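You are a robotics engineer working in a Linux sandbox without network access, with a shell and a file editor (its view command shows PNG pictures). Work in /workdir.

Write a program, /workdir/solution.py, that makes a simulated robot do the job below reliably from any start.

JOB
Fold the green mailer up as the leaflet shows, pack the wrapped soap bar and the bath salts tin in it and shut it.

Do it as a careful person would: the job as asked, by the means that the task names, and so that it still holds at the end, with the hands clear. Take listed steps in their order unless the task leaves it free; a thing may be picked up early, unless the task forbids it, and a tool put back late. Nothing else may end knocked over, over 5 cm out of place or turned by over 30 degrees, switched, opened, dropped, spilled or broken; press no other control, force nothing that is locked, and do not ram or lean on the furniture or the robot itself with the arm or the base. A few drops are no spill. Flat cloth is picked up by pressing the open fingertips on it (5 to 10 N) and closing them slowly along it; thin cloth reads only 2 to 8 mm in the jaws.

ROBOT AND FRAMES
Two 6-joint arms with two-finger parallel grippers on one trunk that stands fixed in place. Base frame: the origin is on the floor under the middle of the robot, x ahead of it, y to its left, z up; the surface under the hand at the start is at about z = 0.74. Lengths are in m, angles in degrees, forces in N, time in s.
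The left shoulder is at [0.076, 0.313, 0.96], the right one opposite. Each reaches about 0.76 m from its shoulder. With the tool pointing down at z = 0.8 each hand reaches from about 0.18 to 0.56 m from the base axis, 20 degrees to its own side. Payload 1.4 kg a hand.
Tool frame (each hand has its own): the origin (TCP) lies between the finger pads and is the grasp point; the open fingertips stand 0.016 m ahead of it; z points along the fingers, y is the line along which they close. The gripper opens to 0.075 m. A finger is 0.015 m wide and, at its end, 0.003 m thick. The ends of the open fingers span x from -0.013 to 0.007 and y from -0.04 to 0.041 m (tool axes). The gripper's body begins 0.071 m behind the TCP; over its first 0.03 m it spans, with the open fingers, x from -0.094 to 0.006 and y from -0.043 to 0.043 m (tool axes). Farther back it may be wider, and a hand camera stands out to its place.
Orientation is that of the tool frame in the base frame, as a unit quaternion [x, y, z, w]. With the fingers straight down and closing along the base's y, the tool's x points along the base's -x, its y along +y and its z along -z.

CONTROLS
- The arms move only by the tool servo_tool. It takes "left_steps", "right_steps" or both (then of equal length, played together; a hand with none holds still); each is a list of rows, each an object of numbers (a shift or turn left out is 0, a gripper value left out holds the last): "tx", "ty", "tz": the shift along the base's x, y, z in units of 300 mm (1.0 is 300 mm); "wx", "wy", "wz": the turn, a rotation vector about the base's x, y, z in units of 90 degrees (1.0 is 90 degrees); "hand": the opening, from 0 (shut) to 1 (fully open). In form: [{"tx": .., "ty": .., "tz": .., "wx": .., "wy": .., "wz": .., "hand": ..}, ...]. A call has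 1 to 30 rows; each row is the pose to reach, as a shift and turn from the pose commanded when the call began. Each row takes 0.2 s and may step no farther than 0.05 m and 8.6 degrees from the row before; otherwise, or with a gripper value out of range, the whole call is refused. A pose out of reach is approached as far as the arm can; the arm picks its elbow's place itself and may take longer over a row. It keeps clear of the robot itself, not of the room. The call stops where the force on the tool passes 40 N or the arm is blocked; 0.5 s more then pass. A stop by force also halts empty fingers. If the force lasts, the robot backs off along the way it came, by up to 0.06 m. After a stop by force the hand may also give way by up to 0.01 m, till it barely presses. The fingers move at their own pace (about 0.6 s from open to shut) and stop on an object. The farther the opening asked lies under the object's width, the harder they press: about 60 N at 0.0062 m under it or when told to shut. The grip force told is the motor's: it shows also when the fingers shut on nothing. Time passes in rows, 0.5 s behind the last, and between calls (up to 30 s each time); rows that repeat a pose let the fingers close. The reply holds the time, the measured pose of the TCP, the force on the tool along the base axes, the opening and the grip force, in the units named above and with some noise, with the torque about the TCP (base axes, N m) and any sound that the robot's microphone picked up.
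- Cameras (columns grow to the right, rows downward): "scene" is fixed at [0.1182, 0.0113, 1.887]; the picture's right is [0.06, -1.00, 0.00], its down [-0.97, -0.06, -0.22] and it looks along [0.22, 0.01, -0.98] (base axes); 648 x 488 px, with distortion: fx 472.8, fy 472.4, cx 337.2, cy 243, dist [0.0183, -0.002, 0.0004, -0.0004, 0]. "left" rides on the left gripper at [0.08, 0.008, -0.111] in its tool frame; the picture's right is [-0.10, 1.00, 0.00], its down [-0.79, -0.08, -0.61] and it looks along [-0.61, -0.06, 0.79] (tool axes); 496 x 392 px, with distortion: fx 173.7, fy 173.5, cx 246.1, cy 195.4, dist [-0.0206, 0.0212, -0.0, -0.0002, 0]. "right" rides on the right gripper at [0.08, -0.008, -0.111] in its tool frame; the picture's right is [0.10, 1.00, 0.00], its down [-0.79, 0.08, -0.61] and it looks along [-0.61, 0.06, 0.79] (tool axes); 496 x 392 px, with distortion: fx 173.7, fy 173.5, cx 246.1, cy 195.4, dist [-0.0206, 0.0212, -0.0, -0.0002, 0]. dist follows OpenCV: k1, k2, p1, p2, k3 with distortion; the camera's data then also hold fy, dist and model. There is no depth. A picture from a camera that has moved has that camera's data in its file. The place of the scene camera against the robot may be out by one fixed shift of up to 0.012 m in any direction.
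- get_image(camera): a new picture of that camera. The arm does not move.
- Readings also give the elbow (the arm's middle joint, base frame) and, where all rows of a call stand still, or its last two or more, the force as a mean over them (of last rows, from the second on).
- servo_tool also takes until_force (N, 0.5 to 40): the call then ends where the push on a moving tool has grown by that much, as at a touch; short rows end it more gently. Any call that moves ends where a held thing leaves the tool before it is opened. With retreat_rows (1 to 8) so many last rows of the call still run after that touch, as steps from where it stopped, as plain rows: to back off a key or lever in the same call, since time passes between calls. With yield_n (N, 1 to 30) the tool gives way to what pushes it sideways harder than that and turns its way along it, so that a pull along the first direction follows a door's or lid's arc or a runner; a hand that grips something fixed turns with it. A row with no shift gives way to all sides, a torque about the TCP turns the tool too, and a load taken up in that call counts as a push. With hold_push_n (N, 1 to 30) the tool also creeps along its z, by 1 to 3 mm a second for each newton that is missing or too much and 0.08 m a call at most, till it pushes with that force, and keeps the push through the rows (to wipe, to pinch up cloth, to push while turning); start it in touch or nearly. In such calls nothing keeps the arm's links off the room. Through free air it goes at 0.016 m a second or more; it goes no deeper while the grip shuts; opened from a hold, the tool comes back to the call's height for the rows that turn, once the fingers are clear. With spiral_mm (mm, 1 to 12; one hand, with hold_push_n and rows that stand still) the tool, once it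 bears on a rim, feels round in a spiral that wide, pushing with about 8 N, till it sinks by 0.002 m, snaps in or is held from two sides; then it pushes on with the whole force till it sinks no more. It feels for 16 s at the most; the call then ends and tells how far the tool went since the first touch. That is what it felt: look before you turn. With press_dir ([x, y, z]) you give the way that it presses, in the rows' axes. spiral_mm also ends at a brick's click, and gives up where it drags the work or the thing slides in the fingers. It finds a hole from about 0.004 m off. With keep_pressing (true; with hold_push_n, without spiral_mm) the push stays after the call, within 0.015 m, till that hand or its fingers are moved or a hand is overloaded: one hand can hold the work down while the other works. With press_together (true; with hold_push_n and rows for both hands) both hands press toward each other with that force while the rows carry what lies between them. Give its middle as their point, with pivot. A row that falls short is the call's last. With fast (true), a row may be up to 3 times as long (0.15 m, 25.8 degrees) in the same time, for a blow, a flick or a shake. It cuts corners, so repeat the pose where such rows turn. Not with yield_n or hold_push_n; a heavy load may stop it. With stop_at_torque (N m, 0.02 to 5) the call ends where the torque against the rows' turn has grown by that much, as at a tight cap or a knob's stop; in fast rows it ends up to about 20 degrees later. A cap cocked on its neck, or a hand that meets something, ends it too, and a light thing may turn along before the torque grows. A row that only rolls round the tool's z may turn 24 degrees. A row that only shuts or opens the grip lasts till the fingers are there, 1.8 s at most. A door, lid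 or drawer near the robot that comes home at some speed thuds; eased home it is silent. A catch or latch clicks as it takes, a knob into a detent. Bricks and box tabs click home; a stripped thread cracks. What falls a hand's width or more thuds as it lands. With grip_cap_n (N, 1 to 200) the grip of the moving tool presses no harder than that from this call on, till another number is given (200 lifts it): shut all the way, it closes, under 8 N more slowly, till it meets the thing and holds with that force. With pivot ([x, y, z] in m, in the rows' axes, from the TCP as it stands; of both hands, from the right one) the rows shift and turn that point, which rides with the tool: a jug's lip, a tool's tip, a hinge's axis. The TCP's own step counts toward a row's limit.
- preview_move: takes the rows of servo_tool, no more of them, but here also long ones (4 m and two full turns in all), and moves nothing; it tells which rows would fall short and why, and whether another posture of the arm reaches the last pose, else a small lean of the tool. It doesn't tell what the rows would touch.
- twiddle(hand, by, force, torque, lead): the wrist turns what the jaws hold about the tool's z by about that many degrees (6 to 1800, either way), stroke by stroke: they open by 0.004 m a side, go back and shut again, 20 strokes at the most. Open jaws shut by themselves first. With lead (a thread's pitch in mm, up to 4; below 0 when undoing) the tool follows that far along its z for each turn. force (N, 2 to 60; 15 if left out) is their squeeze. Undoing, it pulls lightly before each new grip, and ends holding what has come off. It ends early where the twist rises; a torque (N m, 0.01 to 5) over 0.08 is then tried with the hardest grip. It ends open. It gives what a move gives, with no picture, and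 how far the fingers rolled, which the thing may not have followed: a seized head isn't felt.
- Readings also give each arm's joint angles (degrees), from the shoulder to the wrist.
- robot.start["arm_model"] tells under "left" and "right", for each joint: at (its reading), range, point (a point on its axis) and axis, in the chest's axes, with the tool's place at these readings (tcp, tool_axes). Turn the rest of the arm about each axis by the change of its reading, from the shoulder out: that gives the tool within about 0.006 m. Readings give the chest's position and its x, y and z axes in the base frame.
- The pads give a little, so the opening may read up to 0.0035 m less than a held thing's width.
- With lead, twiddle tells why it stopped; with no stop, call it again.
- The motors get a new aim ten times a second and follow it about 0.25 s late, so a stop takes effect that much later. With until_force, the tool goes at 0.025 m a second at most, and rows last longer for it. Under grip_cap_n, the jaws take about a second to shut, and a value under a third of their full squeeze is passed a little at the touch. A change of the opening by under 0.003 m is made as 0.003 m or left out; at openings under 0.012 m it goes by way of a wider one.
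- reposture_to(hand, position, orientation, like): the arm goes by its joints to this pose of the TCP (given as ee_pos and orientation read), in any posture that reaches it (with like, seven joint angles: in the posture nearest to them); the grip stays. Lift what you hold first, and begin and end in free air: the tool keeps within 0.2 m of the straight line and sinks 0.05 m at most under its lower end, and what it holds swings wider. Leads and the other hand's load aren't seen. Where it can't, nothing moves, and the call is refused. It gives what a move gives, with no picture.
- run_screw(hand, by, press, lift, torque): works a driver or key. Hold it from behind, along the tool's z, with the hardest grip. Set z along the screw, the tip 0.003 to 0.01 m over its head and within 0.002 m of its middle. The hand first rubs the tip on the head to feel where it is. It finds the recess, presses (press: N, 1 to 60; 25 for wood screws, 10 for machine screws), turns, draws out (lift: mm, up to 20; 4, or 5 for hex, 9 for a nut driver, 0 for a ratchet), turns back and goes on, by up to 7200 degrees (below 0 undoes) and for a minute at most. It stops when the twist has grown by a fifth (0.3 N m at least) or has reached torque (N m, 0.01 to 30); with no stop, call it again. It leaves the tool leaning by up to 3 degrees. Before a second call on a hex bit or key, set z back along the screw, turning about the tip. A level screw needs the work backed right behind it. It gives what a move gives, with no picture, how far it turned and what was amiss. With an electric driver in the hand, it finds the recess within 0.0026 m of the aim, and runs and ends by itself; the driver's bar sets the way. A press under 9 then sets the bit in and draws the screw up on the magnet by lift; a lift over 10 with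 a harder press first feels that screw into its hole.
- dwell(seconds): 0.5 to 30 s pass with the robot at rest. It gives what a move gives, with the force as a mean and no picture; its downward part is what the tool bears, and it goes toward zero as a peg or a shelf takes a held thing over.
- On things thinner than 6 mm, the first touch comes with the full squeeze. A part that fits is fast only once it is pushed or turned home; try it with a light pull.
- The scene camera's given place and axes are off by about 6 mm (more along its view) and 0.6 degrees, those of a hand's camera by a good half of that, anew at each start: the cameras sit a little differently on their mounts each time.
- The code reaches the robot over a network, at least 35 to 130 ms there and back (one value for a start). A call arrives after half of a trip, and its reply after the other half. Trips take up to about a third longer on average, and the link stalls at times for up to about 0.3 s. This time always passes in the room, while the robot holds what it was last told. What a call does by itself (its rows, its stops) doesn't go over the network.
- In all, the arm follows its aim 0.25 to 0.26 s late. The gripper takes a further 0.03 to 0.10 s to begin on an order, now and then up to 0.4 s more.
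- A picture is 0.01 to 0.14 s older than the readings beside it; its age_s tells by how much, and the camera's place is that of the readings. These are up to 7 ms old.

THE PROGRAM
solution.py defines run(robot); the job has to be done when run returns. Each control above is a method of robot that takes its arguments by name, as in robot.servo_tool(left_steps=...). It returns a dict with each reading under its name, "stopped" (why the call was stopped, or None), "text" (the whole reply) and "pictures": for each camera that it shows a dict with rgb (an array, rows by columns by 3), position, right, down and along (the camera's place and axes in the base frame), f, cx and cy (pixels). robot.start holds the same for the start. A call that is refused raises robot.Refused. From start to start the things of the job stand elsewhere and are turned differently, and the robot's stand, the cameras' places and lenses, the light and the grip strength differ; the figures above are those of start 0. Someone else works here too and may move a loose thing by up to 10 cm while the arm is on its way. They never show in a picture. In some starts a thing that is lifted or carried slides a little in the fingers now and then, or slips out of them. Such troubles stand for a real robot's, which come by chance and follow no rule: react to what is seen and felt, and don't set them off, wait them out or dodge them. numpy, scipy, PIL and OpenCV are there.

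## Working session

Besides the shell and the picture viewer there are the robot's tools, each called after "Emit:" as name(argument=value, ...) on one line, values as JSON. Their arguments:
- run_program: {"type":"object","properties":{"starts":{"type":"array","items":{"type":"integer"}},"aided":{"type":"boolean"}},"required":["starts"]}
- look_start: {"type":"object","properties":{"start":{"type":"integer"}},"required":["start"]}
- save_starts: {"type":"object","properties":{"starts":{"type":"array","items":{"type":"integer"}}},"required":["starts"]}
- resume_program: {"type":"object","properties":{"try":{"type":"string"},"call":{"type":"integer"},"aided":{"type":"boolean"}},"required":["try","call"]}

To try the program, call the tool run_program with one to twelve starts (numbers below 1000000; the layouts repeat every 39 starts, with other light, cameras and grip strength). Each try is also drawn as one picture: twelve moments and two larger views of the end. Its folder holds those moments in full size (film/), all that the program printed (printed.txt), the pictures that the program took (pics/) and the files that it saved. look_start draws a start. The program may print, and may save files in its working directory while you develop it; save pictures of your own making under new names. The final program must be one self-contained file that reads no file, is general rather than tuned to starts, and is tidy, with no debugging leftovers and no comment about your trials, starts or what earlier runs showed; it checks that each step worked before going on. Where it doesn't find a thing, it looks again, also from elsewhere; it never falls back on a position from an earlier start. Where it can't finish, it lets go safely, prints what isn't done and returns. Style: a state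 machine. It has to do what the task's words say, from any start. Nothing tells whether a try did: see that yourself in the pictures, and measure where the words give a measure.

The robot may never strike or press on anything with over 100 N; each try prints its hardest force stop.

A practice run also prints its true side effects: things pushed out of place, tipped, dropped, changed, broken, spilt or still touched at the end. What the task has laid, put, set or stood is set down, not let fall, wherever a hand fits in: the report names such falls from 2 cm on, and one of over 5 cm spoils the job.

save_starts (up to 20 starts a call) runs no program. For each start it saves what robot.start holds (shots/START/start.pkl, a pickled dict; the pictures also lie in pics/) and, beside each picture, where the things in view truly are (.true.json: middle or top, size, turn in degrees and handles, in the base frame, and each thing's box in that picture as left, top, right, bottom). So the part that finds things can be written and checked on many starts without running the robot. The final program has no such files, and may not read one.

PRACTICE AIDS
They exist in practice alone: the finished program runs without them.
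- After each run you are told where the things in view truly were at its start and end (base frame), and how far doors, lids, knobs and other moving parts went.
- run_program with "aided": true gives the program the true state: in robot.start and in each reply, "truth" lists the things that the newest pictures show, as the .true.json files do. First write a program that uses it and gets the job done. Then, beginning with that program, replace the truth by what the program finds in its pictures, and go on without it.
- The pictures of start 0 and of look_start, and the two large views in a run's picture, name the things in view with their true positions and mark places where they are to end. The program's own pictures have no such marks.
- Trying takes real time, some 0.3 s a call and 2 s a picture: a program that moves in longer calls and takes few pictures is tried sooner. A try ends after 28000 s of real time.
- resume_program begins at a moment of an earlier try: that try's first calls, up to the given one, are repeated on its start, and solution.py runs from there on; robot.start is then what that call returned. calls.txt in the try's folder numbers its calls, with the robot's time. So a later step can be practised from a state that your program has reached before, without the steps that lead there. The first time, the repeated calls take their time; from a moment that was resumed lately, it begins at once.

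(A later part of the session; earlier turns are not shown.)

```bash
cd /workdir && cat src/h_fold.py src/i_walls.py src/j_lid.py
```

```text
    # ------------------------------------------------------------ hand poses about the mailer

    def axes(self, s, lean):
        """The axes of the hand on side s, for lean = (outward, toward the robot, twist).

        Upright and untwisted, the fingers close across the mailer's width and the camera is toward the robot;
        twisted by 90 degrees, the camera is on the hand's own side.
        """
        return self.box.pose.R @ rx(lean[1]) @ ry(s * lean[0]) @ rz(s * lean[2]) @ aim(-UP, (0, -1, 0))

    def key(self, s, x, y, z, lean, grip=0.0, **more):
        """A key at a place given in mm in the mailer's axes, with x counted toward the hand's own side."""
        return Key(self.box.at(s * x, y, z), self.axes(s, lean), grip, **more)

    def go(self, s, keys, **more):
        self.rig.move(**{HAND[s]: keys}, **more)

    def ready(self, s, grip=0.0):
        """Beside the mailer, with a good view of it."""
        return self.key(s, 190, -30, 110, (18, 5, 10), grip)

    @staticmethod
    def backed(key, by):
        """The key drawn back along the fingers."""
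        return Key(key.pose(vec(0, 0, -by)), key.pose.R, key.grip)

    @staticmethod
    def raised(key, by):
        return Key(key.pose.t + by * UP, key.pose.R, key.grip)

    def let_up(self, s):
        """The keys that take the pressing fingers off without dragging what they press on."""
        pose = self.rig.tip(HAND[s])
        return [Key(pose.t, pose.R, push=self.rig.keys[HAND[s]].push / 3), Key(pose.t + 0.015 * UP, pose.R)]

    def over_pin(self, s, purpose):
        x, y, lean, _ = PINS[purpose]
        return self.key(s, max(x, 10) + 5, min(y, 0) - 12, 100, lean)

    def unpin(self, then=None):
        """Takes the hand that holds the mailer down away."""
        if self.pinned:
            (s, purpose), self.pinned = self.pinned, None
            self.go(s, [*self.let_up(s), self.over_pin(s, purpose), then or self.ready(s)], settle=0 if then else 1)

    def pin(self, s, purpose):
        """Holds the base down with the shut fingers of this hand, out of the way of the other one's work."""
        if self.pinned == (s, purpose):
            return
        x, y, lean, force = PINS[purpose]
        over = self.over_pin(s, purpose)
        self.unpin(over if self.pinned and self.pinned[0] == s else None)
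        self.pinned = (s, purpose)
        self.go(s, [over, self.key(s, x, y, 40, lean), self.key(s, x, y, 12, lean),
                    self.key(s, x, y, 3, lean, speed=0.04), self.key(s, x, y, 1, lean, push=-force * UP, wait=1)],
                squeeze=40)
        self.see()

    # ------------------------------------------------------------ folding

    def tip_up(self, s, panel, edge, normal, lean, stages, force):
        """Bends an edge up off the table by friction: the overhanging fingers push against it and rise quickly.

        stages are the creases' angles on the way.
        """
        box, R = self.box, self.axes(s, lean)
        out = box.way(*unit((s * normal[0], normal[1], 0)))

        def key(point, gap, push=0.0, down=0.0, speed=0.03, wait=0):
            return Key(point + out * gap / 1000, R, 0.0, -push * out - down * UP, wait, speed)

        now = box.at(s * edge[0], edge[1], 0, panel)
        below = (now[2] - TABLE - 0.002) * UP
        foot, path = now - below, [box.folded(**stage).at(s * edge[0], edge[1], 0, panel) - below for stage in stages]
        gap = 2 + 1000 * below[2] * 0.3
        self.go(s, [key(foot + 0.07 * UP, gap + 9, speed=None), key(foot + 0.012 * UP, gap + 9, speed=0.1),
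                    key(foot, gap + 8), key(foot, gap + 8, 0, 3)])
        self.go(s, [key(foot, 2, force, 3), key(foot, 2, force, 0.5, wait=1)])
        self.go(s, [*[key(point, 2, force, speed=0.07) for point in path], key(path[-1], 2, force, wait=1),
                    key(path[-1], 6, speed=0.1), key(path[-1], 30, speed=0.1),
                    key(path[-1] + 0.04 * UP, 45, speed=None), self.ready(s)])

    def on_face(self, s, panel, plan, angle, rest, gap=0.0, speed=0.06):
        """The key at which the shut fingers hold a panel at this angle by its outer face.

        plan gives, for some angles, the hand's lean and the point of the panel that the fingertips bear on.
        """
        bent = self.box.folded(**{panel: angle})
        *lean, x, y = between(plan, angle)
        _, crease, axis, outline = PANELS[panel]
        lever = abs(np.cross((*axis, 0), mm(s * x, y, 0) - mm(*crease, 0))[2])
        sprung = np.clip(angle - rest, 0, YIELD + (1 - SET) * (angle - YIELD)) if angle > 0 else 0
        force = CREASE * CREASE_LENGTH[panel] * np.radians(sprung) / lever
        R = self.axes(s, lean)
        gap += bent.pierced(panel, Pose(bent.at(s * x, y, 0, panel), R)(FINGERS))
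        return Key(bent.at(s * x, y, -gap, panel), R, 0.0, force * bent.way(0, 0, 1, panel), speed=speed)

    def press_over(self, s, panel, plan, start, end, hold):
        """With the fingers behind a panel: folds it from start to end, holds it, and lets it spring back gently."""
        rest, sprung_to = self.box.angles[panel], SET * (end - YIELD) - 10
        self.go(s, [self.on_face(s, panel, plan, a, rest) for a in steps(start, end, 8)])
        self.rig.trim(HAND[s], self.box.folded(**{panel: end}).way(0, 0, 1, panel)[None])
        self.peek(s, f'pressed {panel} {end}')
        self.rig.wait(hold)
        back = [self.on_face(s, panel, plan, a, sprung_to + 22, speed=0.09) for a in steps(end, sprung_to, 10)]
        self.go(s, [*back, self.backed(back[-1], 0.07), self.ready(s)])
        self.see(**{panel: (88, 30)})

    def fold(self, s, panel, plan, end, hold):
        """Reaches behind a panel that stands off the table and folds it to this angle."""
        rest = self.box.angles[panel]
        behind = self.on_face(s, panel, plan, rest - 6, rest, gap=8)
        start = self.raised(behind, 0.07) if behind.pose.R[2, 2] < -0.7 else self.backed(behind, 0.045)
        self.go(s, [start, behind], settle=0)
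        self.press_over(s, panel, plan, rest - 6, end, hold)


    # ------------------------------------------------------------ the front and back walls

    def lift_front(self):
        self.pin(RIGHT, 'front')
        self.tip_up(LEFT, 'front', (45, -117.6), (0, -1), (20, -18, 90), [dict(front=a) for a in (20, 32, 44)], 5.5)
        self.see(front=(16, 18))

    def lift_lid(self):
        self.pin(RIGHT, 'lid')
        self.tip_up(LEFT, 'wingL', (104, 215.6), (0.345, 0.938), (8, 25, 70),
                    [dict(back=a / 4, lid=a) for a in (20, 35, 50)], 5)
        self.see(lid=(18, 20), back=(2, 8), wingL=(0, 12))

    def on_wing(self, back, lid, wing, grip, force=0.0, low=0.0, out=0.0, **more):
        """The key at which the left hand has the lid's left wing between its fingers."""
        box, slant = self.box.folded(back=back, lid=lid, wingL=wing), -14
        R = aim(box.way(cos(slant), sin(slant), 0, 'wingL'), box.way(0, -1, 0, 'wingL'))
        return Key(box.at(-94 - out * cos(slant), 180 - out * sin(slant), -low, 'wingL'), R, grip,
                   force * box.way(0, 0, 1, 'back'), **more)

    def fold_back_wall(self):
        """Takes the raised lid by its wing and folds the back wall over with it, the lid staying upright."""
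        self.pin(RIGHT, 'lid')
        lid, key = self.box.angles['lid'], self.on_wing
        beside = key(0, lid, 42, 0.046, low=16, out=50, speed=0.08)
        self.go(LEFT, [Key(beside.pose.t + self.box.way(-0.01, -0.03, 0.045), beside.pose.R, 0.046), beside,
                       key(0, lid, 42, 0.046, low=16, out=3, speed=0.05)])
        self.go(LEFT, [key(3, lid + 5, 37, 0.02, low=5, speed=0.04), key(5, lid + 10, 30, 0.006, speed=0.04)])
        self.go(LEFT, key(5, lid + 10, 30, 0.0, wait=5), squeeze=40)
        self.peek(LEFT, 'gripped')
        self.go(LEFT, [key(a, lid + 12, 26, 0.0, 0.8) for a in steps(10, 55, 10)] +
                [key(a, np.interp(a, (55, 160), (lid + 12, -68)), np.interp(a, (55, 160), (24, 10)), 0.0,
                     np.interp(a, (140, 160), (2, 3.5)))
                 for a in steps(63, 160, 10)], speed=0.08)
        self.rig.trim('left', self.box.folded(back=160).way(0, 0, 1, 'back')[None])
        self.peek(LEFT, 'back over')
        self.rig.wait(12)
        self.go(LEFT, [key(a, np.interp(a, (88, 160), (-24, -68)), 10, 0.0,
                           np.interp(a, (88, 160), (0, 2))) for a in steps(150, 88, 10)], speed=0.08)
        self.go(LEFT, [key(88, -24, 10, 0.04, wait=3), key(88, -24, 15, 0.04, out=65),
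                       self.key(LEFT, 220, 60, 150, (50, 0, 20)), self.ready(LEFT)])
        self.see(back=(86, 25), lid=(-30, 25), wingL=(8, 20))

    def fold_front_wall(self):
        """Pushes the raised front wall up by its edge, then over by its face."""
        self.pin(RIGHT, 'wall')
        box, rest = self.box, self.box.angles['front']

        def key(angle, gap, push=0.0, down=0.0, lift=0.0, speed=0.04):
            edge = box.folded(front=angle).at(-40, -117.6, 0, 'front')
            return Key(edge + box.way(0, -gap / 1000) + (lift - 0.008) * UP,
                       self.axes(LEFT, between(FRONT_PLAN, angle)[:3]), 0.0,
                       push * box.way(0, 1, 0.5 * (angle > rest)) - down * UP, speed=speed)

        self.go(LEFT, [key(rest, 10, lift=0.07, speed=None), key(rest, 10, lift=0.02, speed=0.08), key(rest, 10),
                       key(rest, 10, 0, 1), key(rest, 2, 3, 1), key(rest, 2, 3)])
        self.go(LEFT, [key(a, 2, np.interp(a, (40, 60), (3, 2.5))) for a in steps(rest, 60, 5)])
        self.peek(LEFT, '60')
        self.press_over(LEFT, 'front', FRONT_PLAN, 70, 150, 10)

    def touch_up(self, s, panel):
        """Pushes a wall that leans outward upright."""
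        self.pin(-s, 'side')
        rest, plan = self.box.angles[panel], FRONT_PLAN if panel == 'front' else BACK_PLAN
        behind = self.on_face(s, panel, plan, rest - 4, rest, gap=7)
        start = self.backed(behind, 0.05)
        self.go(s, [start, behind, *[self.on_face(s, panel, plan, a, rest - 12) for a in (rest, 97)]])
        self.rig.trim(HAND[s], self.box.way(0, 1)[None], most=0.006)
        self.peek(s, 'touch up')
        self.go(s, [behind, start, self.ready(s)])
        self.see(**{panel: (88, 12)})

    # ------------------------------------------------------------ the side walls

    def fold_ear(self, s, wall):
        self.pin(-s, 'side')
        self.fold(s, f'ear{wall}{LETTER[s]}', FRONT_EAR_PLAN if wall == 'F' else BACK_EAR_PLAN, 156, 5)

    def lift_flap(self, s):
        self.pin(-s, 'side')
        top, inner = 'top' + LETTER[s], 'inner' + LETTER[s]
        self.tip_up(s, inner, (217, -30), (1, 0), (-20, 10, 0), [{top: a / 2, inner: a / 2} for a in (20, 35, 50)], 5)
        self.see(**{top: (8, 10), inner: (8, 16)})

    def on_flap(self, s, outer, top, inner, reach, side, force, opening=0.0, off=3.5, **more):
        """The key at which one finger bears on the inner wall, reach mm from its crease, with these creases' angles."""
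        letter = LETTER[s]
        box = self.box.folded(**{'outer' + letter: outer, 'top' + letter: top, 'inner' + letter: inner})
        R = self.axes(s, (side, 12, 0))
        out = R[:, 1] * np.sign(R[:, 1] @ box.way(s, 0))
        way = unit(box.way(0, 0, 1, 'top' + letter) + box.way(0, 0, 1, 'inner' + letter))
        return Key(box.at(s * (157.6 + reach), -8, -off, 'inner' + letter) + out * opening / 2000, R, opening / 1000,
                   force * way, **more)

    def roll_side(self, s):
        """Slides under the raised flap, stands the outer wall up and rolls the inner wall in over the ears."""
        def flap(*a, **more):
            return self.on_flap(s, *a, **more)

        self.pin(-s, 'side')
        self.go(s, [self.key(s, 245, -20, 60, (30, 10, 0)), self.key(s, 236, -8, 14, (54, 10, 0)),
                    *[self.key(s, x, -8, z, (54, 10, 0), speed=0.05) for x, z in ((230, 4), (200, 3), (170, 4))]])
        self.go(s, [flap(15, 10, 42, 11, 52, 1.5), flap(35, 10, 40, 11, 45, 1.5), flap(55, 10, 35, 11, 38, 1.5),
                    flap(75, 10, 32, 10, 32, 1.5), flap(91, 12, 28, 10, 28, 1.5)], speed=0.06)
        self.peek(s, 'outer up')
        self.go(s, [flap(91, 35, 28, 10, 24, 3.5, 38, wait=2), flap(91, 65, 28, 10, 18, 4, 38, off=2.5),
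                    flap(91, 92, 28, 10, 10, 4, 38, off=1.5), flap(90, 90, 45, 22, 5, 3, 38, off=1)], speed=0.04)
        self.peek(s, '135')
        self.go(s, [flap(90, 90, 60, 32, 2, 2.5, 30, off=1), flap(90, 90, 75, 40, 0, 2, 22, off=1)], speed=0.04)
        self.peek(s, 'rolled')
        self.go(s, [self.key(s, 88.4, y, z, (0, front, 0), 0.018)
                    for y, z, front in ((-8, 22, 15), (10, 30, 35), (30, 30, 52))], speed=0.06)
        self.peek(s, 'leaned')
        lean, clicks = (0, 52, 0), self.rig.clicks
        for force in (12, 16):
            self.go(s, self.key(s, 88.4, 30, 28, lean, wait=7), squeeze=3)
            self.peek(s, 'pinched')
            self.go(s, self.key(s, 88.4, 30, 21, lean, push=-force * UP, wait=3), speed=0.02)
            self.peek(s, 'pressed')
            self.go(s, self.key(s, 88.4, 30, 28, lean, 0.016, wait=2), speed=0.04)
            if self.rig.clicks > clicks:
                break
        self.go(s, [self.key(s, 88.4, 30, 30, lean, 0.03, wait=1), self.key(s, 88.4, 0, 90, (0, 40, 0), 0.03),
                    self.ready(s)], squeeze=40)
        self.see(**{name + LETTER[s]: (90, 10) for name in ('outer', 'top', 'inner')})



    # ------------------------------------------------------------ the lid's flaps

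    def on_tuck(self, lid, tuck, grip, out=0.0, askew=0.0, **more):
        """The key at which the left hand has the tuck flap's left end between its fingers."""
        box, slant = self.box.folded(lid=lid, tuck=tuck), 15
        R = box.panels['tuck'].R @ ry(askew) @ aim((cos(slant), -sin(slant), 0), (0, -1, 0))
        return Key(box.at(-58, 249, 0, 'tuck') - R[:, 2] * out / 1000, R, grip, **more)

    def fold_tuck(self, end=112):
        """Takes the tuck flap by its end and rolls it over."""
        self.pin(RIGHT, 'side')
        lid, tuck, key = self.box.angles['lid'], self.box.angles['tuck'], self.on_tuck
        self.go(LEFT, [key(lid + 12, tuck - 12, 0.06, 90, 22), key(lid + 4, tuck, 0.06, 45, 18),
                       key(lid + 4, tuck, 0.06, 0, 8, speed=0.06), key(lid + 5, tuck, 0.03)])
        self.go(LEFT, key(lid + 5, tuck, 0.0, wait=5), squeeze=40)
        self.peek(LEFT, 'tuck gripped')
        self.go(LEFT, [key(np.interp(a, (60, end), (lid + 5, 66 - end)), a, 0.0) for a in steps(tuck, end, 10)],
                speed=0.08)
        self.peek(LEFT, 'tuck over')
        self.rig.wait(2)
        rest = SET * (end - YIELD)
        self.go(LEFT, [key(np.interp(a, (rest, end), (lid, 66 - end)), a, 0.0) for a in steps(end, rest, 10)], speed=0.08)
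        self.go(LEFT, [key(lid, rest, 0.03, wait=2, speed=0.08), key(lid, rest, 0.03, 45, speed=0.08),
                       key(lid + 8, rest, 0.03, 80, 15), self.ready(LEFT)])
        self.see(tuck=(58, 30), lid=(lid, 15))

    def at_wing(self, s, out, front, opening, **more):
        """The key at which the foremost fingertip stands this far (mm) out from the wing's crease and before the lid."""
        box, slant = self.box, 5
        R = box.panels['lid'].R @ ry(-s * 15) @ aim((-s * cos(slant), -sin(slant), 0), (0, -1, 0))
        across = R[:, 1] * np.sign(R[:, 1] @ box.way(0, 0, 1, 'lid'))
        return Key(box.at(s * (82.6 + out), 173, front, 'lid') - across * opening / 2000, R, opening / 1000, **more)

    def fold_wing(self, s, gap=21, hold=6):
        """Sweeps a wing round with one finger, the other passing behind the lid, and pinches it over."""
        self.pin(-s, 'side' if s == LEFT else 'wing')
        rest, lid = self.box.angles['wing' + LETTER[s]], self.box.angles['lid']

        def key(*a, **more):
            return self.at_wing(s, *a, **more)

        behind = 53 * sin(rest) - 20
        self.go(s, [key(110, behind + 40, 10), key(85, behind, 10), key(42, behind, 10, speed=0.08)])
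        sweep = [key(42 * cos(a) + 2, 42 * sin(a) + np.interp(a, (0, 20, 45, 75, 100), (-2, 8, 10, 3, 0)),
                     np.interp(a, (20, 75), (10, 56))) for a in steps(rest, 105, 15)]
        self.go(s, sweep, speed=0.06)
        self.peek(s, 'swept')
        self.go(s, [key(-24, 32, 48), key(-31, 22, 34)], speed=0.05, squeeze=20)
        self.peek(s, 'under')
        self.go(s, key(-36, gap - 10, gap, wait=2), speed=0.04)
        self.peek(s, 'pinched')
        self.rig.wait(hold)
        self.go(s, [key(-30, 24, 36), key(-12, 38, 50), key(12, 40, 50), key(70, 50, 50)], speed=0.08)
        self.go(s, self.ready(s))
        self.see(lid=(lid - 3, 15), **{'wing' + LETTER[s]: (92, 30)})

    # ------------------------------------------------------------ shutting

    def on_lid(self, lid, force, gap=0.0, reach=95, drag=0.0, **more):
        """The key at which the left hand's shut fingers hold the lid at this angle by its outer face."""
        box, R = self.box.folded(lid=lid), self.axes(LEFT, (42, np.interp(lid, (-35, 0), (12, 0)), 0))
        gap += box.pierced('lid', Pose(box.at(0, 118 + reach, 0, 'lid'), R)(FINGERS))
        return Key(box.at(0, 118 + reach, -gap, 'lid'), R, 0.0, force * box.way(0, -drag, 1, 'lid'), **more)

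    def crease_lid(self):
        """Swings the lid down, its wings going inside, while the other hand keeps the mailer from sliding."""
        self.unpin()
        lid, lean = self.box.angles['lid'], (38, 23, 100)

        def swing(first, last):
            return [self.on_lid(a, np.interp(a, (lid, 10), (0, 1)), 0, np.interp(a, (0, 85), (98, 75)), np.interp(a, (0, 25), (0, 1)))
                    for a in steps(first, last, 10)]

        behind = self.on_lid(lid, 0, 12)
        self.rig.move(left=[self.key(LEFT, 160, 100, 200, (42, 10, 0)),
                            Key(behind.pose.t + self.box.way(-0.06, 0.01, 0.05), behind.pose.R), behind],
                      right=[self.key(RIGHT, 60, -100, 100, lean), self.key(RIGHT, -8, -78, 38, lean), self.key(RIGHT, -8, -60, 36, lean)])
        self.peek(-1, 'behind')
        self.rig.move(speed=0.06, left=swing(lid, 30), right=self.key(RIGHT, -8, -60, 36, lean, push=self.box.way(0, 0.6)))
        self.peek(-1, '30')
        self.go(RIGHT, [self.key(RIGHT, -8, -75, 36, lean), self.key(RIGHT, 90, -90, 90, lean), self.ready(RIGHT)])
        self.peek(-1, 'alone')
        self.go(LEFT, swing(30, 74), speed=0.06)
        self.peek(-1, '74')
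        self.rig.wait(3)
        back = [self.on_lid(a, 0.5, 0, 75) for a in (60, 45, 30, 22)]
        self.go(LEFT, [*back, self.raised(back[-1], 0.05), self.ready(LEFT)], speed=0.08)
        self.see(lid=(42, 25))

    def astride(self, lid, tuck, force, gap=0.0, **more):
        """The key at which the right hand has one fingertip on the tuck flap and the other on or over the lid."""
        box, opening = self.box.folded(lid=lid, tuck=tuck), 0.046
        across = box.way(0, cos(ASTRIDE[1]), sin(ASTRIDE[1]))
        reach = ((opening - 0.003) * -across @ box.way(0, 0, 1, 'lid')) / sin(tuck)
        tip = box.at(0, 227.3 + (38 if tuck < 95 else min(42, 1000 * reach)), -1 - gap, 'tuck')
        return Key(tip + across * opening / 2, self.axes(RIGHT, ASTRIDE), opening, force * box.way(0, 0, 1, 'tuck'), **more)

    def over_lid(self, lid, force, gap=0.0, **more):
        """The key at which the rear finger of the open right hand holds the lid down."""
        box, opening = self.box.folded(lid=lid), 0.072
        across = box.way(0, cos(ASTRIDE[1]), sin(ASTRIDE[1]))
        return Key(box.at(0, 186, -2 - gap, 'lid') - across * opening / 2, self.axes(RIGHT, ASTRIDE), opening,
                   force * box.way(0, 0, 1, 'lid'), **more)

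    def tuck_in(self):
        """With the left hand behind the mailer, the right one bends the tuck flap in and takes the lid down."""
        lid, tuck, lean = self.box.angles['lid'], self.box.angles['tuck'], (48, 0, 90)
        self.go(LEFT, [self.key(LEFT, 140, 110, 100, lean), self.key(LEFT, -50, 116, 40, lean), self.key(LEFT, -60, 112, 8, lean),
                     self.key(LEFT, -60, 90, 4, lean, speed=0.04), self.key(LEFT, -60, 90, 2, lean, push=-6 * UP)])
        start = self.astride(lid, tuck, 0, 12)
        self.go(RIGHT, [self.backed(start, 0.06), start])
        self.peek(1, 'at tuck')
        self.go(RIGHT, [self.astride(lid, tuck + 15, 0.8), self.astride(min(lid, 44), 90, 1.6), self.astride(44, 114, 2.2)],
                speed=0.04)
        self.peek(1, 'bent')
        self.go(RIGHT, [self.astride(56, 115, 2.1), self.astride(65, 112, 1.8)], speed=0.04)
        self.peek(1, 'entered')
        self.go(RIGHT, [self.over_lid(68, 0.8, wait=2), self.over_lid(78, 1.5), self.over_lid(90, 3), self.over_lid(91, 6)],
                speed=0.04)
        self.peek(1, 'down')
        self.rig.wait(6)
        self.go(RIGHT, [*self.let_up(RIGHT), self.over_lid(90, 0, 70), self.ready(RIGHT)])
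        self.go(LEFT, [*self.let_up(LEFT), self.key(LEFT, -45, 115, 40, lean), self.key(LEFT, 60, 110, 150, lean), self.ready(LEFT)])
        self.see(lid=(91, 45), tuck=(88, 35))
```

```bash
cd /workdir && cat src/k_move.py src/l_plan.py src/m_machine.py
```

```text
    # ------------------------------------------------------------ sliding the mailer

    def stop_toward(self, goal):
        """Where to slide the mailer next, on a way to the goal that keeps it off what stands at the back."""
        now, rim = self.box.pose, self.box.pose.inverse()(self.box.rim()[0][::3])

        def cost(a, b):
            step = b.minus(a)
            nearness = [max(0, 0.02 - self.table.clearance(a.nudged(step * k)(rim))) for k in np.linspace(0.1, 1, 10)]
            return 0.01 + gap(a, b) * (1 + 200 * sum(nearness))

        stops = [Pose(a.t + vec(dx, dy, 0), b.R) for a in (now, goal) for b in (now, goal)
                 for dx in (0, -0.03, -0.06) for dy in (0, 0.05) if a.t[0] + dx > max(0.29, self.table.near + 0.05)]
        stop = min((s for s in stops if gap(now, s) > 0.025), key=lambda s: cost(now, s) + cost(s, goal), default=goal)
        step = (stop if cost(now, stop) + cost(stop, goal) < cost(now, goal) else goal).minus(now)
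        return now.nudged(step / max(1, np.linalg.norm(step[:3]) / 0.12, abs(step[5]) / np.radians(30)))

    def drag(self, goal, force=10.0):
        """Slides the blank to this pose with a fingertip of each hand pressed on it."""
        box, step = self.box, goal.minus(self.box.pose)
        flat = max(map(abs, box.angles.values())) < 7
        poses = [box.pose.nudged(step * k) for k in np.linspace(0, 1.08, 4)]
        options = {s: [] for s in HAND}
        for s, spot in itertools.product(HAND, DRAG_SPOTS if flat else DRAG_SPOTS[:2]):
            track = np.array([pose(mm(*spot, 1)) for pose in poses])
            push = force * (0.5 * unit(track[-1] - track[0]) - UP)
            for R in [hand_axes(s * 20, out) for out in (20, 0, -12)] if flat else \
                    [self.axes(s, lean) for lean in ((18, 10, 45), (18, 0, 80), (18, 25, 45))]:
                keys = [Key(track[0], R, 0.0, -force * UP, speed=0.04), *[Key(p, R, 0.0, push, speed=0.07) for p in track]]
                options[s].append((min(12, self.slack([(HAND[s], key) for key in keys[1:]])), track[:, 1], keys))
        merit, *paths = max(((min(a[0], b[0]) + 15 * min((a[1] - b[1]).min(), 0.34), a[2], b[2])
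                             for a in options[LEFT] for b in options[RIGHT]
                             if (a[1] - b[1]).min() > 0.21 and min(a[0], b[0]) > 3),
                            key=lambda pair: pair[0], default=(None,))
        if merit is None:
            return False
        paths = dict(zip(SIDES, paths))
        self.rig.move(squeeze=40, **{name: [self.raised(keys[0], 0.07), self.raised(keys[0], 0.012), *keys]
                                     for name, keys in paths.items()})
        ends = {name: self.rig.tip(name) for name in SIDES}
        self.rig.move(**{name: [Key(end.t, end.R, push=-force / 2 * UP), Key(end.t + 0.01 * UP, end.R),
                                Key(end.t + 0.09 * UP, end.R)] for name, end in ends.items()})
        self.see(goal)
        return True

    def tow(self, goal):
        """Slides the half-made mailer to this pose by its front wall."""
        box, s = self.box, LEFT if self.box.pose.t[1] > -0.02 else RIGHT
        R, step = self.axes(s, (15, 94 - box.angles['front'], 90)), goal.minus(box.pose)
        hold = Key(box.at(s * 36, -98, 0, 'front'), R, 0.036, speed=0.06)
        held = [box.pose.nudged(step * k) @ box.pose.inverse() @ hold.pose for k in np.linspace(0, 1, 4)]
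        self.go(s, [self.backed(hold, 0.07), hold])
        self.go(s, Key(hold.pose.t, R, 0.0, wait=5), squeeze=40)
        self.go(s, [*[Key(pose.t + 0.003 * UP, pose.R) for pose in held], Key(held[-1].t, held[-1].R)], speed=0.06)
        self.rig.trim(HAND[s], np.eye(3)[:2], 0.003)
        free = Key(held[-1].t, held[-1].R, 0.036, wait=3)
        self.box = Mailer(goal, box.angles)
        self.go(s, [free, self.backed(free, 0.07), self.ready(s)])
        self.see(goal)

    def bring(self, goal):
        """Slides the mailer to this pose, stroke by stroke."""
        self.unpin()
        for _ in range(14):
            if gap(self.box.pose, goal) < 0.009:
                break
            stop = self.stop_toward(goal)
            if self.box.angles['front'] > 65:
                self.tow(stop)
            elif not any(self.drag(self.box.pose.nudged(stop.minus(self.box.pose) * k)) for k in (1, 0.5, 0.25)):
                raise Trouble('there is no hold to slide the blank by')
        if gap(self.box.pose, goal) > 0.03:
            raise Trouble('the mailer does not slide to its place')
        self.rig.move(**{name: self.ready(s) for s, name in HAND.items()})
        self.see()

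    # ------------------------------------------------------------ the soap and the tin

    def best_heading(self, s, point, headings, tilt):
        """Of these headings of the hand at a point on the table: the best one's slack, and that heading."""
        def slack(yaw):
            return self.slack([(HAND[s], Key(point + z * UP, hand_axes(yaw, tilt))) for z in (0.005, 0.07)])
        return max(((min(slack(yaw), 14), yaw) for yaw in headings), key=lambda pair: pair[0])

    def grasp_for(self, thing, tilt):
        """The slack and the heading of the best grasp of a thing with the fingers tilted so."""
        s, point = thing.side, thing.pose.t
        outward = heading(point - self.rig.arms[HAND[s]].points[0])
        if thing.round:
            return self.best_heading(s, point, [outward + s * a for a in (0, 25, -25, 50, 75, 100)], tilt)
        along = wrap(2 * (heading(thing.pose.R[:, 0]) - outward)) / 2
        return self.best_heading(s, point, [outward + along, outward + along - np.copysign(180, along)], tilt)

    def search(self, thing):
        """Finds a thing anew, looking from one place after another."""
        name, side = HAND[thing.side], -thing.side
        views = [self.rig.look(camera) for camera in ('scene', *SIDES)]
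        for x, y, z, yaw in LOOKOUTS:
            if thing.find(views):
                return
            self.rig.move(**{name: Key((x, side * y, z), hand_axes(side * yaw, 10), OPENING)})
            views = [self.rig.look(name), self.rig.look('scene')]
        if not thing.find(views):
            raise Trouble(f'the {thing.name} is nowhere to be seen')

    def hover(self, thing, R):
        """Looks at a thing from close by; tells whether it still lies about where it lay."""
        s = thing.side
        self.go(s, Key(thing.pose.t + 0.085 * UP - 0.02 * R[:, 2], R, OPENING), speed=0.2, settle=2)
        score, pose = thing.fit([self.rig.look(HAND[s])], thing.pose.t, 0.024)
        note('hover', thing.name, round(score, 2), pose.minus(thing.pose))
        same = score > 0.3 and abs(pose.R[:, 0] @ thing.pose.R[:, 0]) > cos(20)
        if score > 0.3:
            thing.pose = pose
        else:
            self.search(thing)
        return same

    def pick(self, thing, yaw, tilt):
        """Takes hold of a thing, and gives the heading that the hand then has."""
        s, before = thing.side, thing.pose
        if not self.hover(thing, hand_axes(yaw, tilt)):
            raise Moved(f'the {thing.name} had been moved')
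        yaw += wrap(2 * np.degrees(thing.pose.minus(before)[5])) / 2
        hold = Key(thing.pose.t + 0.0055 * UP, hand_axes(yaw, tilt), OPENING, speed=0.05)
        self.go(s, [self.raised(hold, 0.05), self.raised(hold, 0.028), hold])
        self.go(s, Key(hold.pose.t, hold.pose.R, 0.0, wait=7), squeeze=20)
        self.check_grip(thing)
        return yaw

    def check_grip(self, thing):
        if abs(self.rig.width(HAND[thing.side]) - thing.width + 0.001) > 0.004:
            raise Moved(f'the {thing.name} is not in the fingers')

    def set_down(self, thing, point, R):
        """Lowers the held thing till it stands, and lets go of it."""
        s, foot, opening = thing.side, point + 0.0055 * UP, thing.width + 0.008
        self.go(s, [Key(foot + 0.01 * UP, R, speed=0.08), Key(foot, R, push=-2 * UP, speed=0.03, wait=1)])
        self.check_grip(thing)
        self.go(s, [Key(foot, R, opening, wait=3), Key(foot + 0.09 * UP, R, opening, speed=0.08)])
        thing.pose = Pose(vec(*point[:2], TABLE), rz(0 if thing.round else heading(R[:, 1]) - 90))

    def draw_near(self, thing, toward):
        """Slides a thing that is too far to grasp with the shut fingertips on its top."""
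        s = thing.side
        outward = heading(thing.pose.t - self.rig.arms[HAND[s]].points[0])
        tilt = max((40, 52, 64), key=lambda tilt: self.best_heading(s, thing.pose.t, [outward], tilt)[0])
        R = hand_axes(outward, tilt)
        if not self.hover(thing, R):
            raise Moved(f'the {thing.name} had been moved')
        top, shift = thing.pose.t + (thing.HEIGHT + 0.003) * UP, 0.13 * unit(toward - thing.pose.t)
        self.go(s, [Key(top + 0.05 * UP, R, 0.0), Key(top + 0.01 * UP, R), Key(top, R, push=-5 * UP, speed=0.03, wait=1),
                    Key(top + shift, R, push=10 * shift - 5 * UP, speed=0.06), Key(top + shift + 0.07 * UP, R)], squeeze=40)
        self.search(thing)

    def put_aside(self, thing):
        """Takes a thing to its own side of the table, where it is out of the way and easy to take."""
        s, spot = thing.side, self.spot_for(thing)
        for tilt in (20, 35, 5, -10):
            (here, yaw), (there, end) = self.grasp_for(thing, tilt), self.best_heading(s, spot, ASIDE_HEADINGS[s], tilt)
            if min(here, there) > 7:
                break
        else:
            return self.draw_near(thing, (spot + vec(0.45, -s * 0.2, TABLE)) / 2)
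        yaw = self.pick(thing, yaw, tilt)
        start = thing.pose.t
        self.go(s, [Key(start + (spot - start) * k + 0.022 * UP, hand_axes(yaw + (end - yaw) * k, tilt), speed=speed)
                    for k, speed in ((0, 0.05), (0.33, 0.12), (0.67, 0.12), (1, 0.12))])
        self.set_down(thing, spot, hand_axes(end, tilt))
        self.hover(thing, hand_axes(end, tilt))

    def spot_for(self, thing):
        s = thing.side
        spots = [vec(max(x, self.table.near + 0.06), -s * 0.47, TABLE) for x in ASIDE_DEPTHS[s]]
        return max(spots, key=lambda spot: self.best_heading(s, spot, ASIDE_HEADINGS[s], 20)[0])

    def packing_keys(self, thing):
        """The way of the hand that holds a thing, from beside the mailer to the thing's place in it."""
        x, y, turned = PACKED_AT[thing.name]
        point, R = self.box.at(x, y, CARD * 500), hand_axes(self.box.yaw + turned, 20)
        return [Key(self.box.at(thing.side * 170, 0, 100), R), Key(point + 0.09 * UP, R), Key(point + 0.0055 * UP, R)]

    def pack(self, thing):
        s = thing.side
        self.unpin()
        slack, yaw = self.grasp_for(thing, 20)
        if slack < 4:
            self.put_aside(thing)
            raise Moved(f'the {thing.name} lay awkwardly')
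        yaw = self.pick(thing, yaw, 20)
        beside, over, down = self.packing_keys(thing)
        end, lifted = yaw + wrap(heading(over.pose.R[:, 1]) - 90 - yaw), thing.pose.t + 0.03 * UP
        self.go(s, [Key(lifted, hand_axes(yaw, 20), speed=0.06),
                    Key((lifted + beside.pose.t) / 2, hand_axes((yaw + end) / 2, 20)), beside, over], speed=0.12)
        self.check_grip(thing)
        self.rig.trim(HAND[s], np.eye(3)[:2], 0.002)
        self.set_down(thing, down.pose.t - 0.0055 * UP, down.pose.R)
        score, thing.pose = thing.fit([self.rig.look(HAND[s])], thing.pose.t, 0.024)
        note('packed', thing.name, round(score, 2), self.box.pose.inverse()(thing.pose.t))
        self.go(s, [beside, self.ready(s)])
        self.see()
        if score < 0.25:
            self.search(thing)

    def holds(self, thing):
        """Whether the thing lies in the mailer."""
        x, y, _ = np.abs(self.box.pose.inverse()(thing.outline())).max(0)
        return x < 0.09 and y < 0.06

    # ------------------------------------------------------------ room to work

    def slack(self, keys, points=np.empty((0, 3)), enough=-90.0):
        """The least room that these (hand, key) pairs and these points leave; the search ends below enough.

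        It is counted in degrees to the joints' ends, and in steps of 3 mm to the table's edge and to what stands
        at the back.
        """
        balls = np.vstack([key.pose(HAND_BALLS[:, :3]) for _, key in keys] + [points])
        radii = np.r_[np.tile(HAND_BALLS[:, 3], len(keys)), np.zeros(len(points))]
        edge = min((key.pose.t[0] for _, key in keys if key.push[2] < -2), default=1.0) - self.table.near
        least = min(self.table.clearance(balls, radii), edge) / 0.003
        angles = {name: arm.rest for name, arm in self.rig.arms.items()}
        for name, key in keys:
            if least < enough:
                break
            angles[name], room = self.rig.arms[name].angles_for(key.pose, angles[name])
            least = min(least, room)
        return least

    def rehearse(self, steps):
        """Gives the slack that these steps would have, as a function of the mailer's pose."""
        actor, back = Rehearsal(self), self.box.pose.inverse()
        points = [self.box.rim()[0][::3]]
        for step in steps:
            step.act(actor)
            points.append(actor.box.rim()[0][::3])
        keys, points = actor.rig.noted, np.vstack(points)

        def slack(pose, enough=-90.0):
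            shift = pose @ back
            return self.slack([(name, Key(shift(key.pose.t), shift.R @ key.pose.R, push=key.push)) for name, key in keys],
                              shift(points), enough)
        return slack

    def place_for(self, steps, later):
        """The pose nearest to the usual one in which the mailer leaves room for these steps.

        A pose not much farther off that will do for the later steps too is preferred.
        """
        places = [pose for pose in PLACES if pose.t[0] > self.table.near + 0.05]
        alone, both = self.rehearse(steps), self.rehearse(steps + later)
        for margin in (9, 6, 3):
            best = next((pose for pose in places if alone(pose, margin) >= margin), None)
            if best:
                return next((pose for pose in places if gap(pose, HOME) < gap(best, HOME) + 0.04
                             and both(pose, margin) >= margin), best)
        raise Trouble('there is no room on the table for the next step')


class StandIn:
    """Takes the rig's place in a rehearsal: notes the keys and moves nothing."""

    def __init__(self, rig):
        self.keys, self.clicks, self.noted = dict(rig.keys), 0, []

    def move(self, speed=None, settle=None, squeeze=None, **paths):
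        for name, path in paths.items():
            path = path if isinstance(path, list) else [path]
            self.noted += [(name, key) for key in path]
            self.keys[name] = path[-1]

    def tip(self, name):
        return self.keys[name].pose

    def trim(self, *_, **__):
        pass

    def wait(self, _):
        pass


class Rehearsal(Job):
    """Goes through steps in thought, each with the result that is expected of it."""

    def __init__(self, job):
        self.rig, self.box, self.things, self.pinned = StandIn(job.rig), job.box, job.things, None

    def see(self, pose=None, **angles):
        self.box = self.box.folded(**{name: expected for name, (expected, _) in angles.items()})

    def peek(self, *_):
        pass

    def pack(self, thing):
        self.unpin()
        self.go(thing.side, self.packing_keys(thing))


# ---------------------------------------------------------------- the order of work

class Step:
    """One step: what it is for, how it is done, and how it shows that it is done."""

    def __init__(self, purpose, act, done, tries=3):
        self.purpose, self.act, self.done, self.tries = purpose, act, done, tries


def bent(least, *panels):
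    return lambda job: sum(job.box.angles[panel] for panel in panels) >= least


def ear_step(s, wall):
    panel = f'ear{wall}{LETTER[s]}'
    return Step(f'fold the {HAND[s]} ears in', lambda job: job.fold_ear(s, wall), bent(68, panel))


def side_steps(s):
    outer, top, inner = (name + LETTER[s] for name in ('outer', 'top', 'inner'))
    return [Step('stand the front wall upright', lambda job: job.touch_up(s, 'front'), bent(82, 'front')),
            Step('stand the back wall upright', lambda job: job.touch_up(s, 'back'), bent(82, 'back')),
            Step(f'lift the {HAND[s]} flap', lambda job: job.lift_flap(s), bent(10, top, inner), 5),
            Step(f'roll the {HAND[s]} wall in', lambda job: job.roll_side(s), bent(255, outer, top, inner))]


def wing_step(s):
    return Step(f'fold the {HAND[s]} wing', lambda job: job.fold_wing(s), bent(84, 'wing' + LETTER[s]))


def packing_step(name):
    return Step(f'pack the {name}', lambda job: job.pack(job.things[name]), lambda job: job.holds(job.things[name]), 6)


STAGES = [       # the steps of one stage are done with the mailer in one place
    [Step('lift the front wall', lambda job: job.lift_front(), bent(8, 'front'), 5)],
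    [Step('lift the lid', lambda job: job.lift_lid(), bent(13, 'back', 'lid'), 5),
     Step('fold the back wall up', lambda job: job.fold_back_wall(), bent(70, 'back'))],
    [Step('fold the front wall up', lambda job: job.fold_front_wall(), bent(70, 'front')),
     *[ear_step(s, wall) for s in (LEFT, RIGHT) for wall in 'BF'], *side_steps(RIGHT), *side_steps(LEFT)],
    [Step('fold the tuck flap', lambda job: job.fold_tuck(), bent(42, 'tuck')), wing_step(LEFT), wing_step(RIGHT)],
    [packing_step('soap'), packing_step('tin'),
     Step('crease the lid', lambda job: job.crease_lid(), bent(28, 'lid')),
     Step('shut the lid', lambda job: job.tuck_in(), bent(86, 'lid'))]]


class Machine:
    """The state machine.  Each state is a method that gives the next state."""

    def __init__(self, job):
        self.job = job
        self.stages = [list(stage) for stage in STAGES]
        self.placed = False
        self.tries = self.troubles = 0

    def run(self):
        state = self.survey
        while state:
            try:
                state = state()
            except Trouble as trouble:
                note('TROUBLE', trouble)
                self.troubles += 1
                self.reason = str(trouble)
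                state = self.recover if self.troubles < 15 else self.give_up

    def survey(self):
        self.job.survey()
        return self.clear

    def clear(self):
        """Gets the soap and the tin out of the way of the folding."""
        job = self.job
        for thing in job.things.values():
            for _ in range(4):
                if not job.aside(thing):
                    job.put_aside(thing)
            if not job.aside(thing):
                raise Trouble(f'the {thing.name} stays in the way')
            job.park(HAND[thing.side])
        job.see(job.box.pose)
        self.cleared = True
        return self.choose

    def choose(self):
        """Strikes the steps that are done off the list."""
        while self.stages and self.stages[0][0].done(self.job):
            self.stages[0].pop(0)
            self.tries = 0
            if not self.stages[0]:
                self.stages.pop(0)
                self.placed = False
        if not self.stages:
            return self.finish
        if self.tries >= self.stages[0][0].tries:
            self.reason = 'it did not work in several tries'
            return self.give_up
        return self.place

    def place(self):
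        """Slides the mailer to where there is room for the stage, unless it stands well enough."""
        job, stage = self.job, self.stages[0]
        cramped = job.rehearse(stage[:1])(job.box.pose) < 3
        if cramped or not self.placed:
            goal = job.place_for(stage, sum(self.stages[1:2], []))
            note('PLACE', goal.t, heading(goal.R[:, 0]), 'cramped', cramped, 'gap', gap(job.box.pose, goal))
            if cramped or gap(job.box.pose, goal) > 0.025:
                job.bring(goal)
        self.placed = True
        return self.work

    def work(self):
        self.tries += 1
        note('STEP', self.stages[0][0].purpose, self.tries)
        save(self.job, machine=self)
        self.stages[0][0].act(self.job)
        return self.choose

    def recover(self):
        self.job.withdraw()
        if self.job.table is None:
            return self.survey
        self.job.see(self.job.box.pose)
        for thing in self.job.things.values():
            if not self.job.holds(thing):
                self.job.search(thing)
        return self.choose if getattr(self, 'cleared', False) else self.clear

    def finish(self):
        self.job.unpin()
        self.job.park()
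        print('Done: the mailer is folded, packed and shut.')

    def give_up(self):
        print(f'Not done: {", ".join(dict.fromkeys(step.purpose for stage in self.stages for step in stage))} '
              f'({self.reason}).')
        note('GIVE UP', self.reason)
        self.job.withdraw()
```

```bash
cd /workdir && cat exp/dev.py exp/ops.py exp/all.py mk.py lg last; cat tmp/drym.py
```

```text
import pickle, builtins, base64, time, zlib
np.set_printoptions(precision=4, suppress=True, linewidth=220)
def note(*a):
    with open('log.txt','a') as f: builtins.print(*a,file=f)
TNAME={'front wall':'front','back wall':'back','lid':'lid','tuck flap':'tuck'}
for _s,_n in (('right','R'),('left','L')):
    for _a,_b in (('outer wall','outer'),('wall top','top'),('inner wall','inner'),('front ear','earF'),('back ear','earB'),('lid wing','wing')): TNAME[f'{_s} {_a}']=_b+_n
class Spy:
    """dev: counts calls, keeps the truth"""
    def __init__(s,robot,start=None,n=0): s.r=robot; s.start=start or robot.start; s.n=n; s.truth={}; s.fresh={}; s.Refused=robot.Refused
    def __getattr__(s,k):
        if k.startswith('__') or k=='r': raise AttributeError(k)
        def f(**kw):
            out=getattr(s.r,k)(**kw); s.n+=1
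            if k=='servo_tool':
                s.fresh={}
                for l in out['text'].split('\n'):
                    if not l.startswith(('clock','left_','right_','chest','left joints','right joints')): note('   TEXT',s.n,l)
            for t in out.get('truth',[]) if k=='get_image' else []:
                n=t['name'].replace('green mailer ',''); n=TNAME.get(n,n); s.truth[n]=t; s.fresh[n]=t
            return out
        return f
    def __getstate__(s): return {k:v for k,v in s.__dict__.items() if k not in('r','Refused')}
    def __setstate__(s,d): s.__dict__.update(d)
def tstr(T):
    m=T.get('green mailer'); s=f"M {m['centre']} yaw {m['yaw']} tilt {m['tilt']} " if m else ''
    return s+' '.join(f"{k}={T[k]['now']:.0f}" for k in NAMES if k in T and abs(T[k]['now'])>=0.5)
def tell(job,tag='',cams=('scene',)):
    vs=[job.rig.look(c) for c in cams]; note(f'[{job.rig.robot.n}]',tag,tstr(job.rig.robot.fresh)); return vs
def rep(job,name,tag=''):
    rig=job.rig; e=rig.tip(name).minus(rig.keys[name].pose)
    loc=job.box.pose.inverse()(rig.tip(name).t)*1000 if job.box is not None else ''
    note(f'   [{rig.robot.n}]',tag,name,'tip',np.round(rig.tip(name).t,4),'box',np.round(loc,1),'err',np.round(e[:3]*1000,1),np.round(np.degrees(e[3:]),1),'F',rig.reply[name+'_ft_force'],'w',rig.width(name))
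def true_box(job):
    T=job.rig.robot.truth; m=T['green mailer']
    return Mailer.lying(*m['centre'][:2],m['yaw'],{k:T[k]['now'] for k in NAMES[1:] if k in T})
def _enc(o):
    if type(o).__name__ in ('Pose','Arm','Rig','Key','Mailer','Job','Spy','Table','Thing'):
        return {'__cls__':type(o).__name__,'d':{k:_enc(v) for k,v in (o.__getstate__() if isinstance(o,Spy) else o.__dict__).items() if k not in('start','views')}}
    if isinstance(o,dict): return {k:_enc(v) for k,v in o.items() if k not in('pictures',)}
    if isinstance(o,(list,tuple)): return type(o)(_enc(v) for v in o)
    return o
def _dec(o):
    if isinstance(o,dict) and '__cls__' in o:
        c=globals()[o['__cls__']]; x=c.__new__(c); x.__dict__.update({k:_dec(v) for k,v in o['d'].items()}); return x
    if isinstance(o,dict): return {k:_dec(v) for k,v in o.items()}
    if isinstance(o,(list,tuple)): return type(o)(_dec(v) for v in o)
    return o
def save(job,tag='',machine=None):
    if machine: job.progress=(len(machine.stages),len(machine.stages[0]),machine.tries-1)
    n=job.rig.robot.n; pickle.dump(_enc(job),open(f'state_{n}.pkl','wb')); note(f'SAVED call {n} t={job.rig.reply["clock"]}',tag)
def begin(robot):
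    if STATE is None: return Job(Spy(robot))
    job=_dec(pickle.loads(zlib.decompress(base64.b64decode(STATE)))); job.rig.robot.r=robot; job.rig.robot.Refused=robot.Refused; return job
_look=Rig.look
def vdump(v,job):
    d=dict(name=v.name,png=cv2.imencode('.png',v.rgb[...,::-1])[1].tobytes(),t=v.pose.t,R=v.pose.R,f=v.f,c=v.c,k=v.k,gains=job.rig.gains.get(v.name,1.0))
    return d
def machine_of(job):
    m=Machine(job)
    if hasattr(job,'progress'):
        a,b,m.tries=job.progress; m.stages=m.stages[len(m.stages)-a:]; m.stages[0]=m.stages[0][len(m.stages[0])-b:]; m.placed=m.cleared=True; m.survey=m.choose
    return m
def run(robot):
    job=begin(robot)
    try: main(job)
    except Exception:
        import traceback; note(traceback.format_exc())
    save(job,'end')
def true_pose(job):
    T=job.rig.robot.truth; m=T['green mailer']; F=job.rig.robot.fresh
    yaw=m['yaw']
    ax=[(F[k]['pivot'],mm(*p,0)) for k,p in (('outerL',(-90.8,0)),('outerR',(90.8,0))) if k in F]
    if len(ax)==2: yaw=(yaw+yaw+wrap(heading(np.subtract(ax[1][0],ax[0][0]))-yaw))/2
    return Mailer.lying(*m['centre'][:2],yaw).pose
def sync(job,tag='',cams=('scene',)):
    """dev: the box from the truth"""
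    vs=tell(job,tag,cams); T=job.rig.robot.truth
    if not hasattr(job,'shift'): job.shift=job.box.pose@true_pose(job).inverse()
    job.box=Mailer(job.shift@true_pose(job),{k:T[k]['now'] for k in NAMES[1:] if k in T}); return vs
def _peek(job,s,tag):
    tell(job,'  . '+tag,(HAND[s],)); rep(job,HAND[s])
Job.peek=_peek
def _surveyed(job,views):
    job.shift=job.box.pose@true_pose(job).inverse(); T=job.rig.robot.truth
    note('table near',job.table.near,'far',np.round(job.table.far[40:-40:12],2),'shift',job.shift.minus(Pose()))
    for th,n in zip(job.things.values(),('wrapped soap bar','bath salts tin')):
        if n in T: note('  ',th.name,th.pose.t,'err',np.round((th.pose.t-job.shift(np.array(T[n]['centre'])))[:2]*1000,1))
    save(job,'surveyed')
Job.surveyed=_surveyed
def _see(job,pose=None,**angles):
    before=job.box; vs=sync(job,'SEE',('left','right','scene')); rig=job.rig
    if pose is not None: note('      off the expected pose',np.round(job.box.pose.minus(pose)[[0,1,5]]*(1000,1000,57.3),1))
    pickle.dump(dict(views=[vdump(v,job) for v in vs],before=(before.pose.t,before.pose.R,before.angles),true=(job.box.pose.t,job.box.pose.R,job.box.angles),
        pose=None if pose is None else (pose.t,pose.R),angles=angles,pinned=job.pinned,fresh=list(rig.robot.fresh),tilt=rig.robot.truth['green mailer']['tilt'],
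        things={n:(t.pose.t,t.pose.R) for n,t in job.things.items()},tips={h:(rig.tip(h).t,rig.tip(h).R,rig.width(h),rig.keys[h].push) for h in SIDES},q={h:rig.arms[h].q for h in SIDES}),open(f'see_{rig.robot.n:04d}.pkl','wb'))
Job.see=_see
def obs(job,tag=''):
    sync(job,tag,('left','right','scene'))
def fine(job,*names): note('     ',' '.join(f"{k}={job.rig.robot.truth[k]['now']}" for k in names))
def main(job):
    machine_of(job).run()
#!/usr/bin/env python3
"""mk.py exp.py [state.pkl] : builds a development solution.py"""
import sys,glob,base64,zlib,os
src=''.join(open(f).read() for f in sorted(glob.glob('/workdir/src/[a-y]_*.py')))
st='None' if len(sys.argv)<3 else repr(base64.b64encode(zlib.compress(open(sys.argv[2],'rb').read())).decode())
ops=open('/workdir/exp/ops.py').read() if os.path.exists('/workdir/exp/ops.py') else ''
open('/workdir/solution.py','w').write(src+open('/workdir/exp/dev.py').read()+f'\nSTATE={st}\n'+ops+open(sys.argv[1]).read())
compile(open('/workdir/solution.py').read(),'solution.py','exec')
#!/bin/bash
# lg [width] [drop-regex]: logs of the last run(s)
for d in $(ls -d /workdir/runs/* | grep "$(ls -d /workdir/runs/* | tail -1 | sed 's/_start.*//')"); do echo "== $d"; cat $d/log.txt | sed -E "s/ (${2:-zzz})=[-0-9]+//g" | cut -c1-${1:-230}; done
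#!/bin/bash
# last cols scale [glob] : montage of the last run's pictures
d=$(ls -d /workdir/runs/* | tail -1)
python3 /workdir/tmp/mont.py /workdir/tmp/m.png $1 $2 $(ls $d/pics/${3:-*}.png | tail -${4:-12})
"""drym.py start [quiet]: the whole machine without the robot, on a surveyed layout"""
import sys; S=int(sys.argv[1]); QUIET=len(sys.argv)>2
sys.argv=['dry.py','/workdir/tmp/empty.py','/workdir/runs/017_start8/state_49.pkl']
open('/workdir/tmp/empty.py','w').write('def main(job): pass\n')
_p=print
def print(*a,**k):
    s=' '.join(map(str,a))
    if not QUIET or '!!!' in s or s.startswith(('PLACE','TROUBLE','GIVE','Done','Not','time','drag','aside')): _p(s)
exec(open('/workdir/tmp/dry.py').read().replace("exec(open('/workdir/exp/ops.py')","#"))
import time
old=job; job=Job.__new__(Job); job.__dict__.update(old.__dict__); job.things={'soap': Thing('soap', LEFT, 0.046), 'tin': Thing('tin', RIGHT, 0.051)}; job.pinned=None; job.rig.gains={}
for a in job.rig.arms.values(): a.rest=a.solve(Pose((0.33,a.side*0.18,0.86),DOWN),a.q)[0]
fs=sorted(glob.glob(f'/workdir/runs/*_start{S}/state_*.pkl'),key=lambda f:(-int(f.split('/')[3][:3]),int(f.split('_')[-1][:-4])))
st=next((j for j in (_dec(pickle.load(open(f,'rb'))) for f in fs if int(f.split('/')[3][:3])>86) if getattr(j,'table',None) is not None and not hasattr(j,'progress')),None)
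if st: job.box,job.table,job.things=st.box,st.table,st.things
else:
    V,B,T_,shift=survey(S); balance(V,B); job.box=B
    for th in job.things.values(): th.find(V)
    job.table=Table(V,B,job.things.values())
Job.survey=nothing; Job.search=nothing; Job.check_grip=nothing
Thing.fit=lambda self,v,near,reach=0: (0.8,self.pose)
def _dsee(self,pose=None,**k):
    self.box=Mailer(pose or self.box.pose,self.box.angles|{n:v[0] for n,v in k.items()})
    if pose is not None: print('drag',self.box.pose.t[:2],round(self.box.yaw),'clear',round(1000*self.table.clearance(self.box.rim()[0])))
Job.see=_dsee
_dn=Job.draw_near
def dn(self,thing,toward):
    _dn(self,thing,toward); thing.pose=Pose(thing.pose.t+0.12*unit(toward-thing.pose.t),thing.pose.R); print('aside: slid',thing.name,thing.pose.t)
Job.draw_near=dn
t0=time.time(); Machine(job).run(); print('time',round(T[0]),'cpu',round(time.time()-t0))
```

```bash
cd /workdir && ./mk.py exp/all.py
```

```text
(no output)
```

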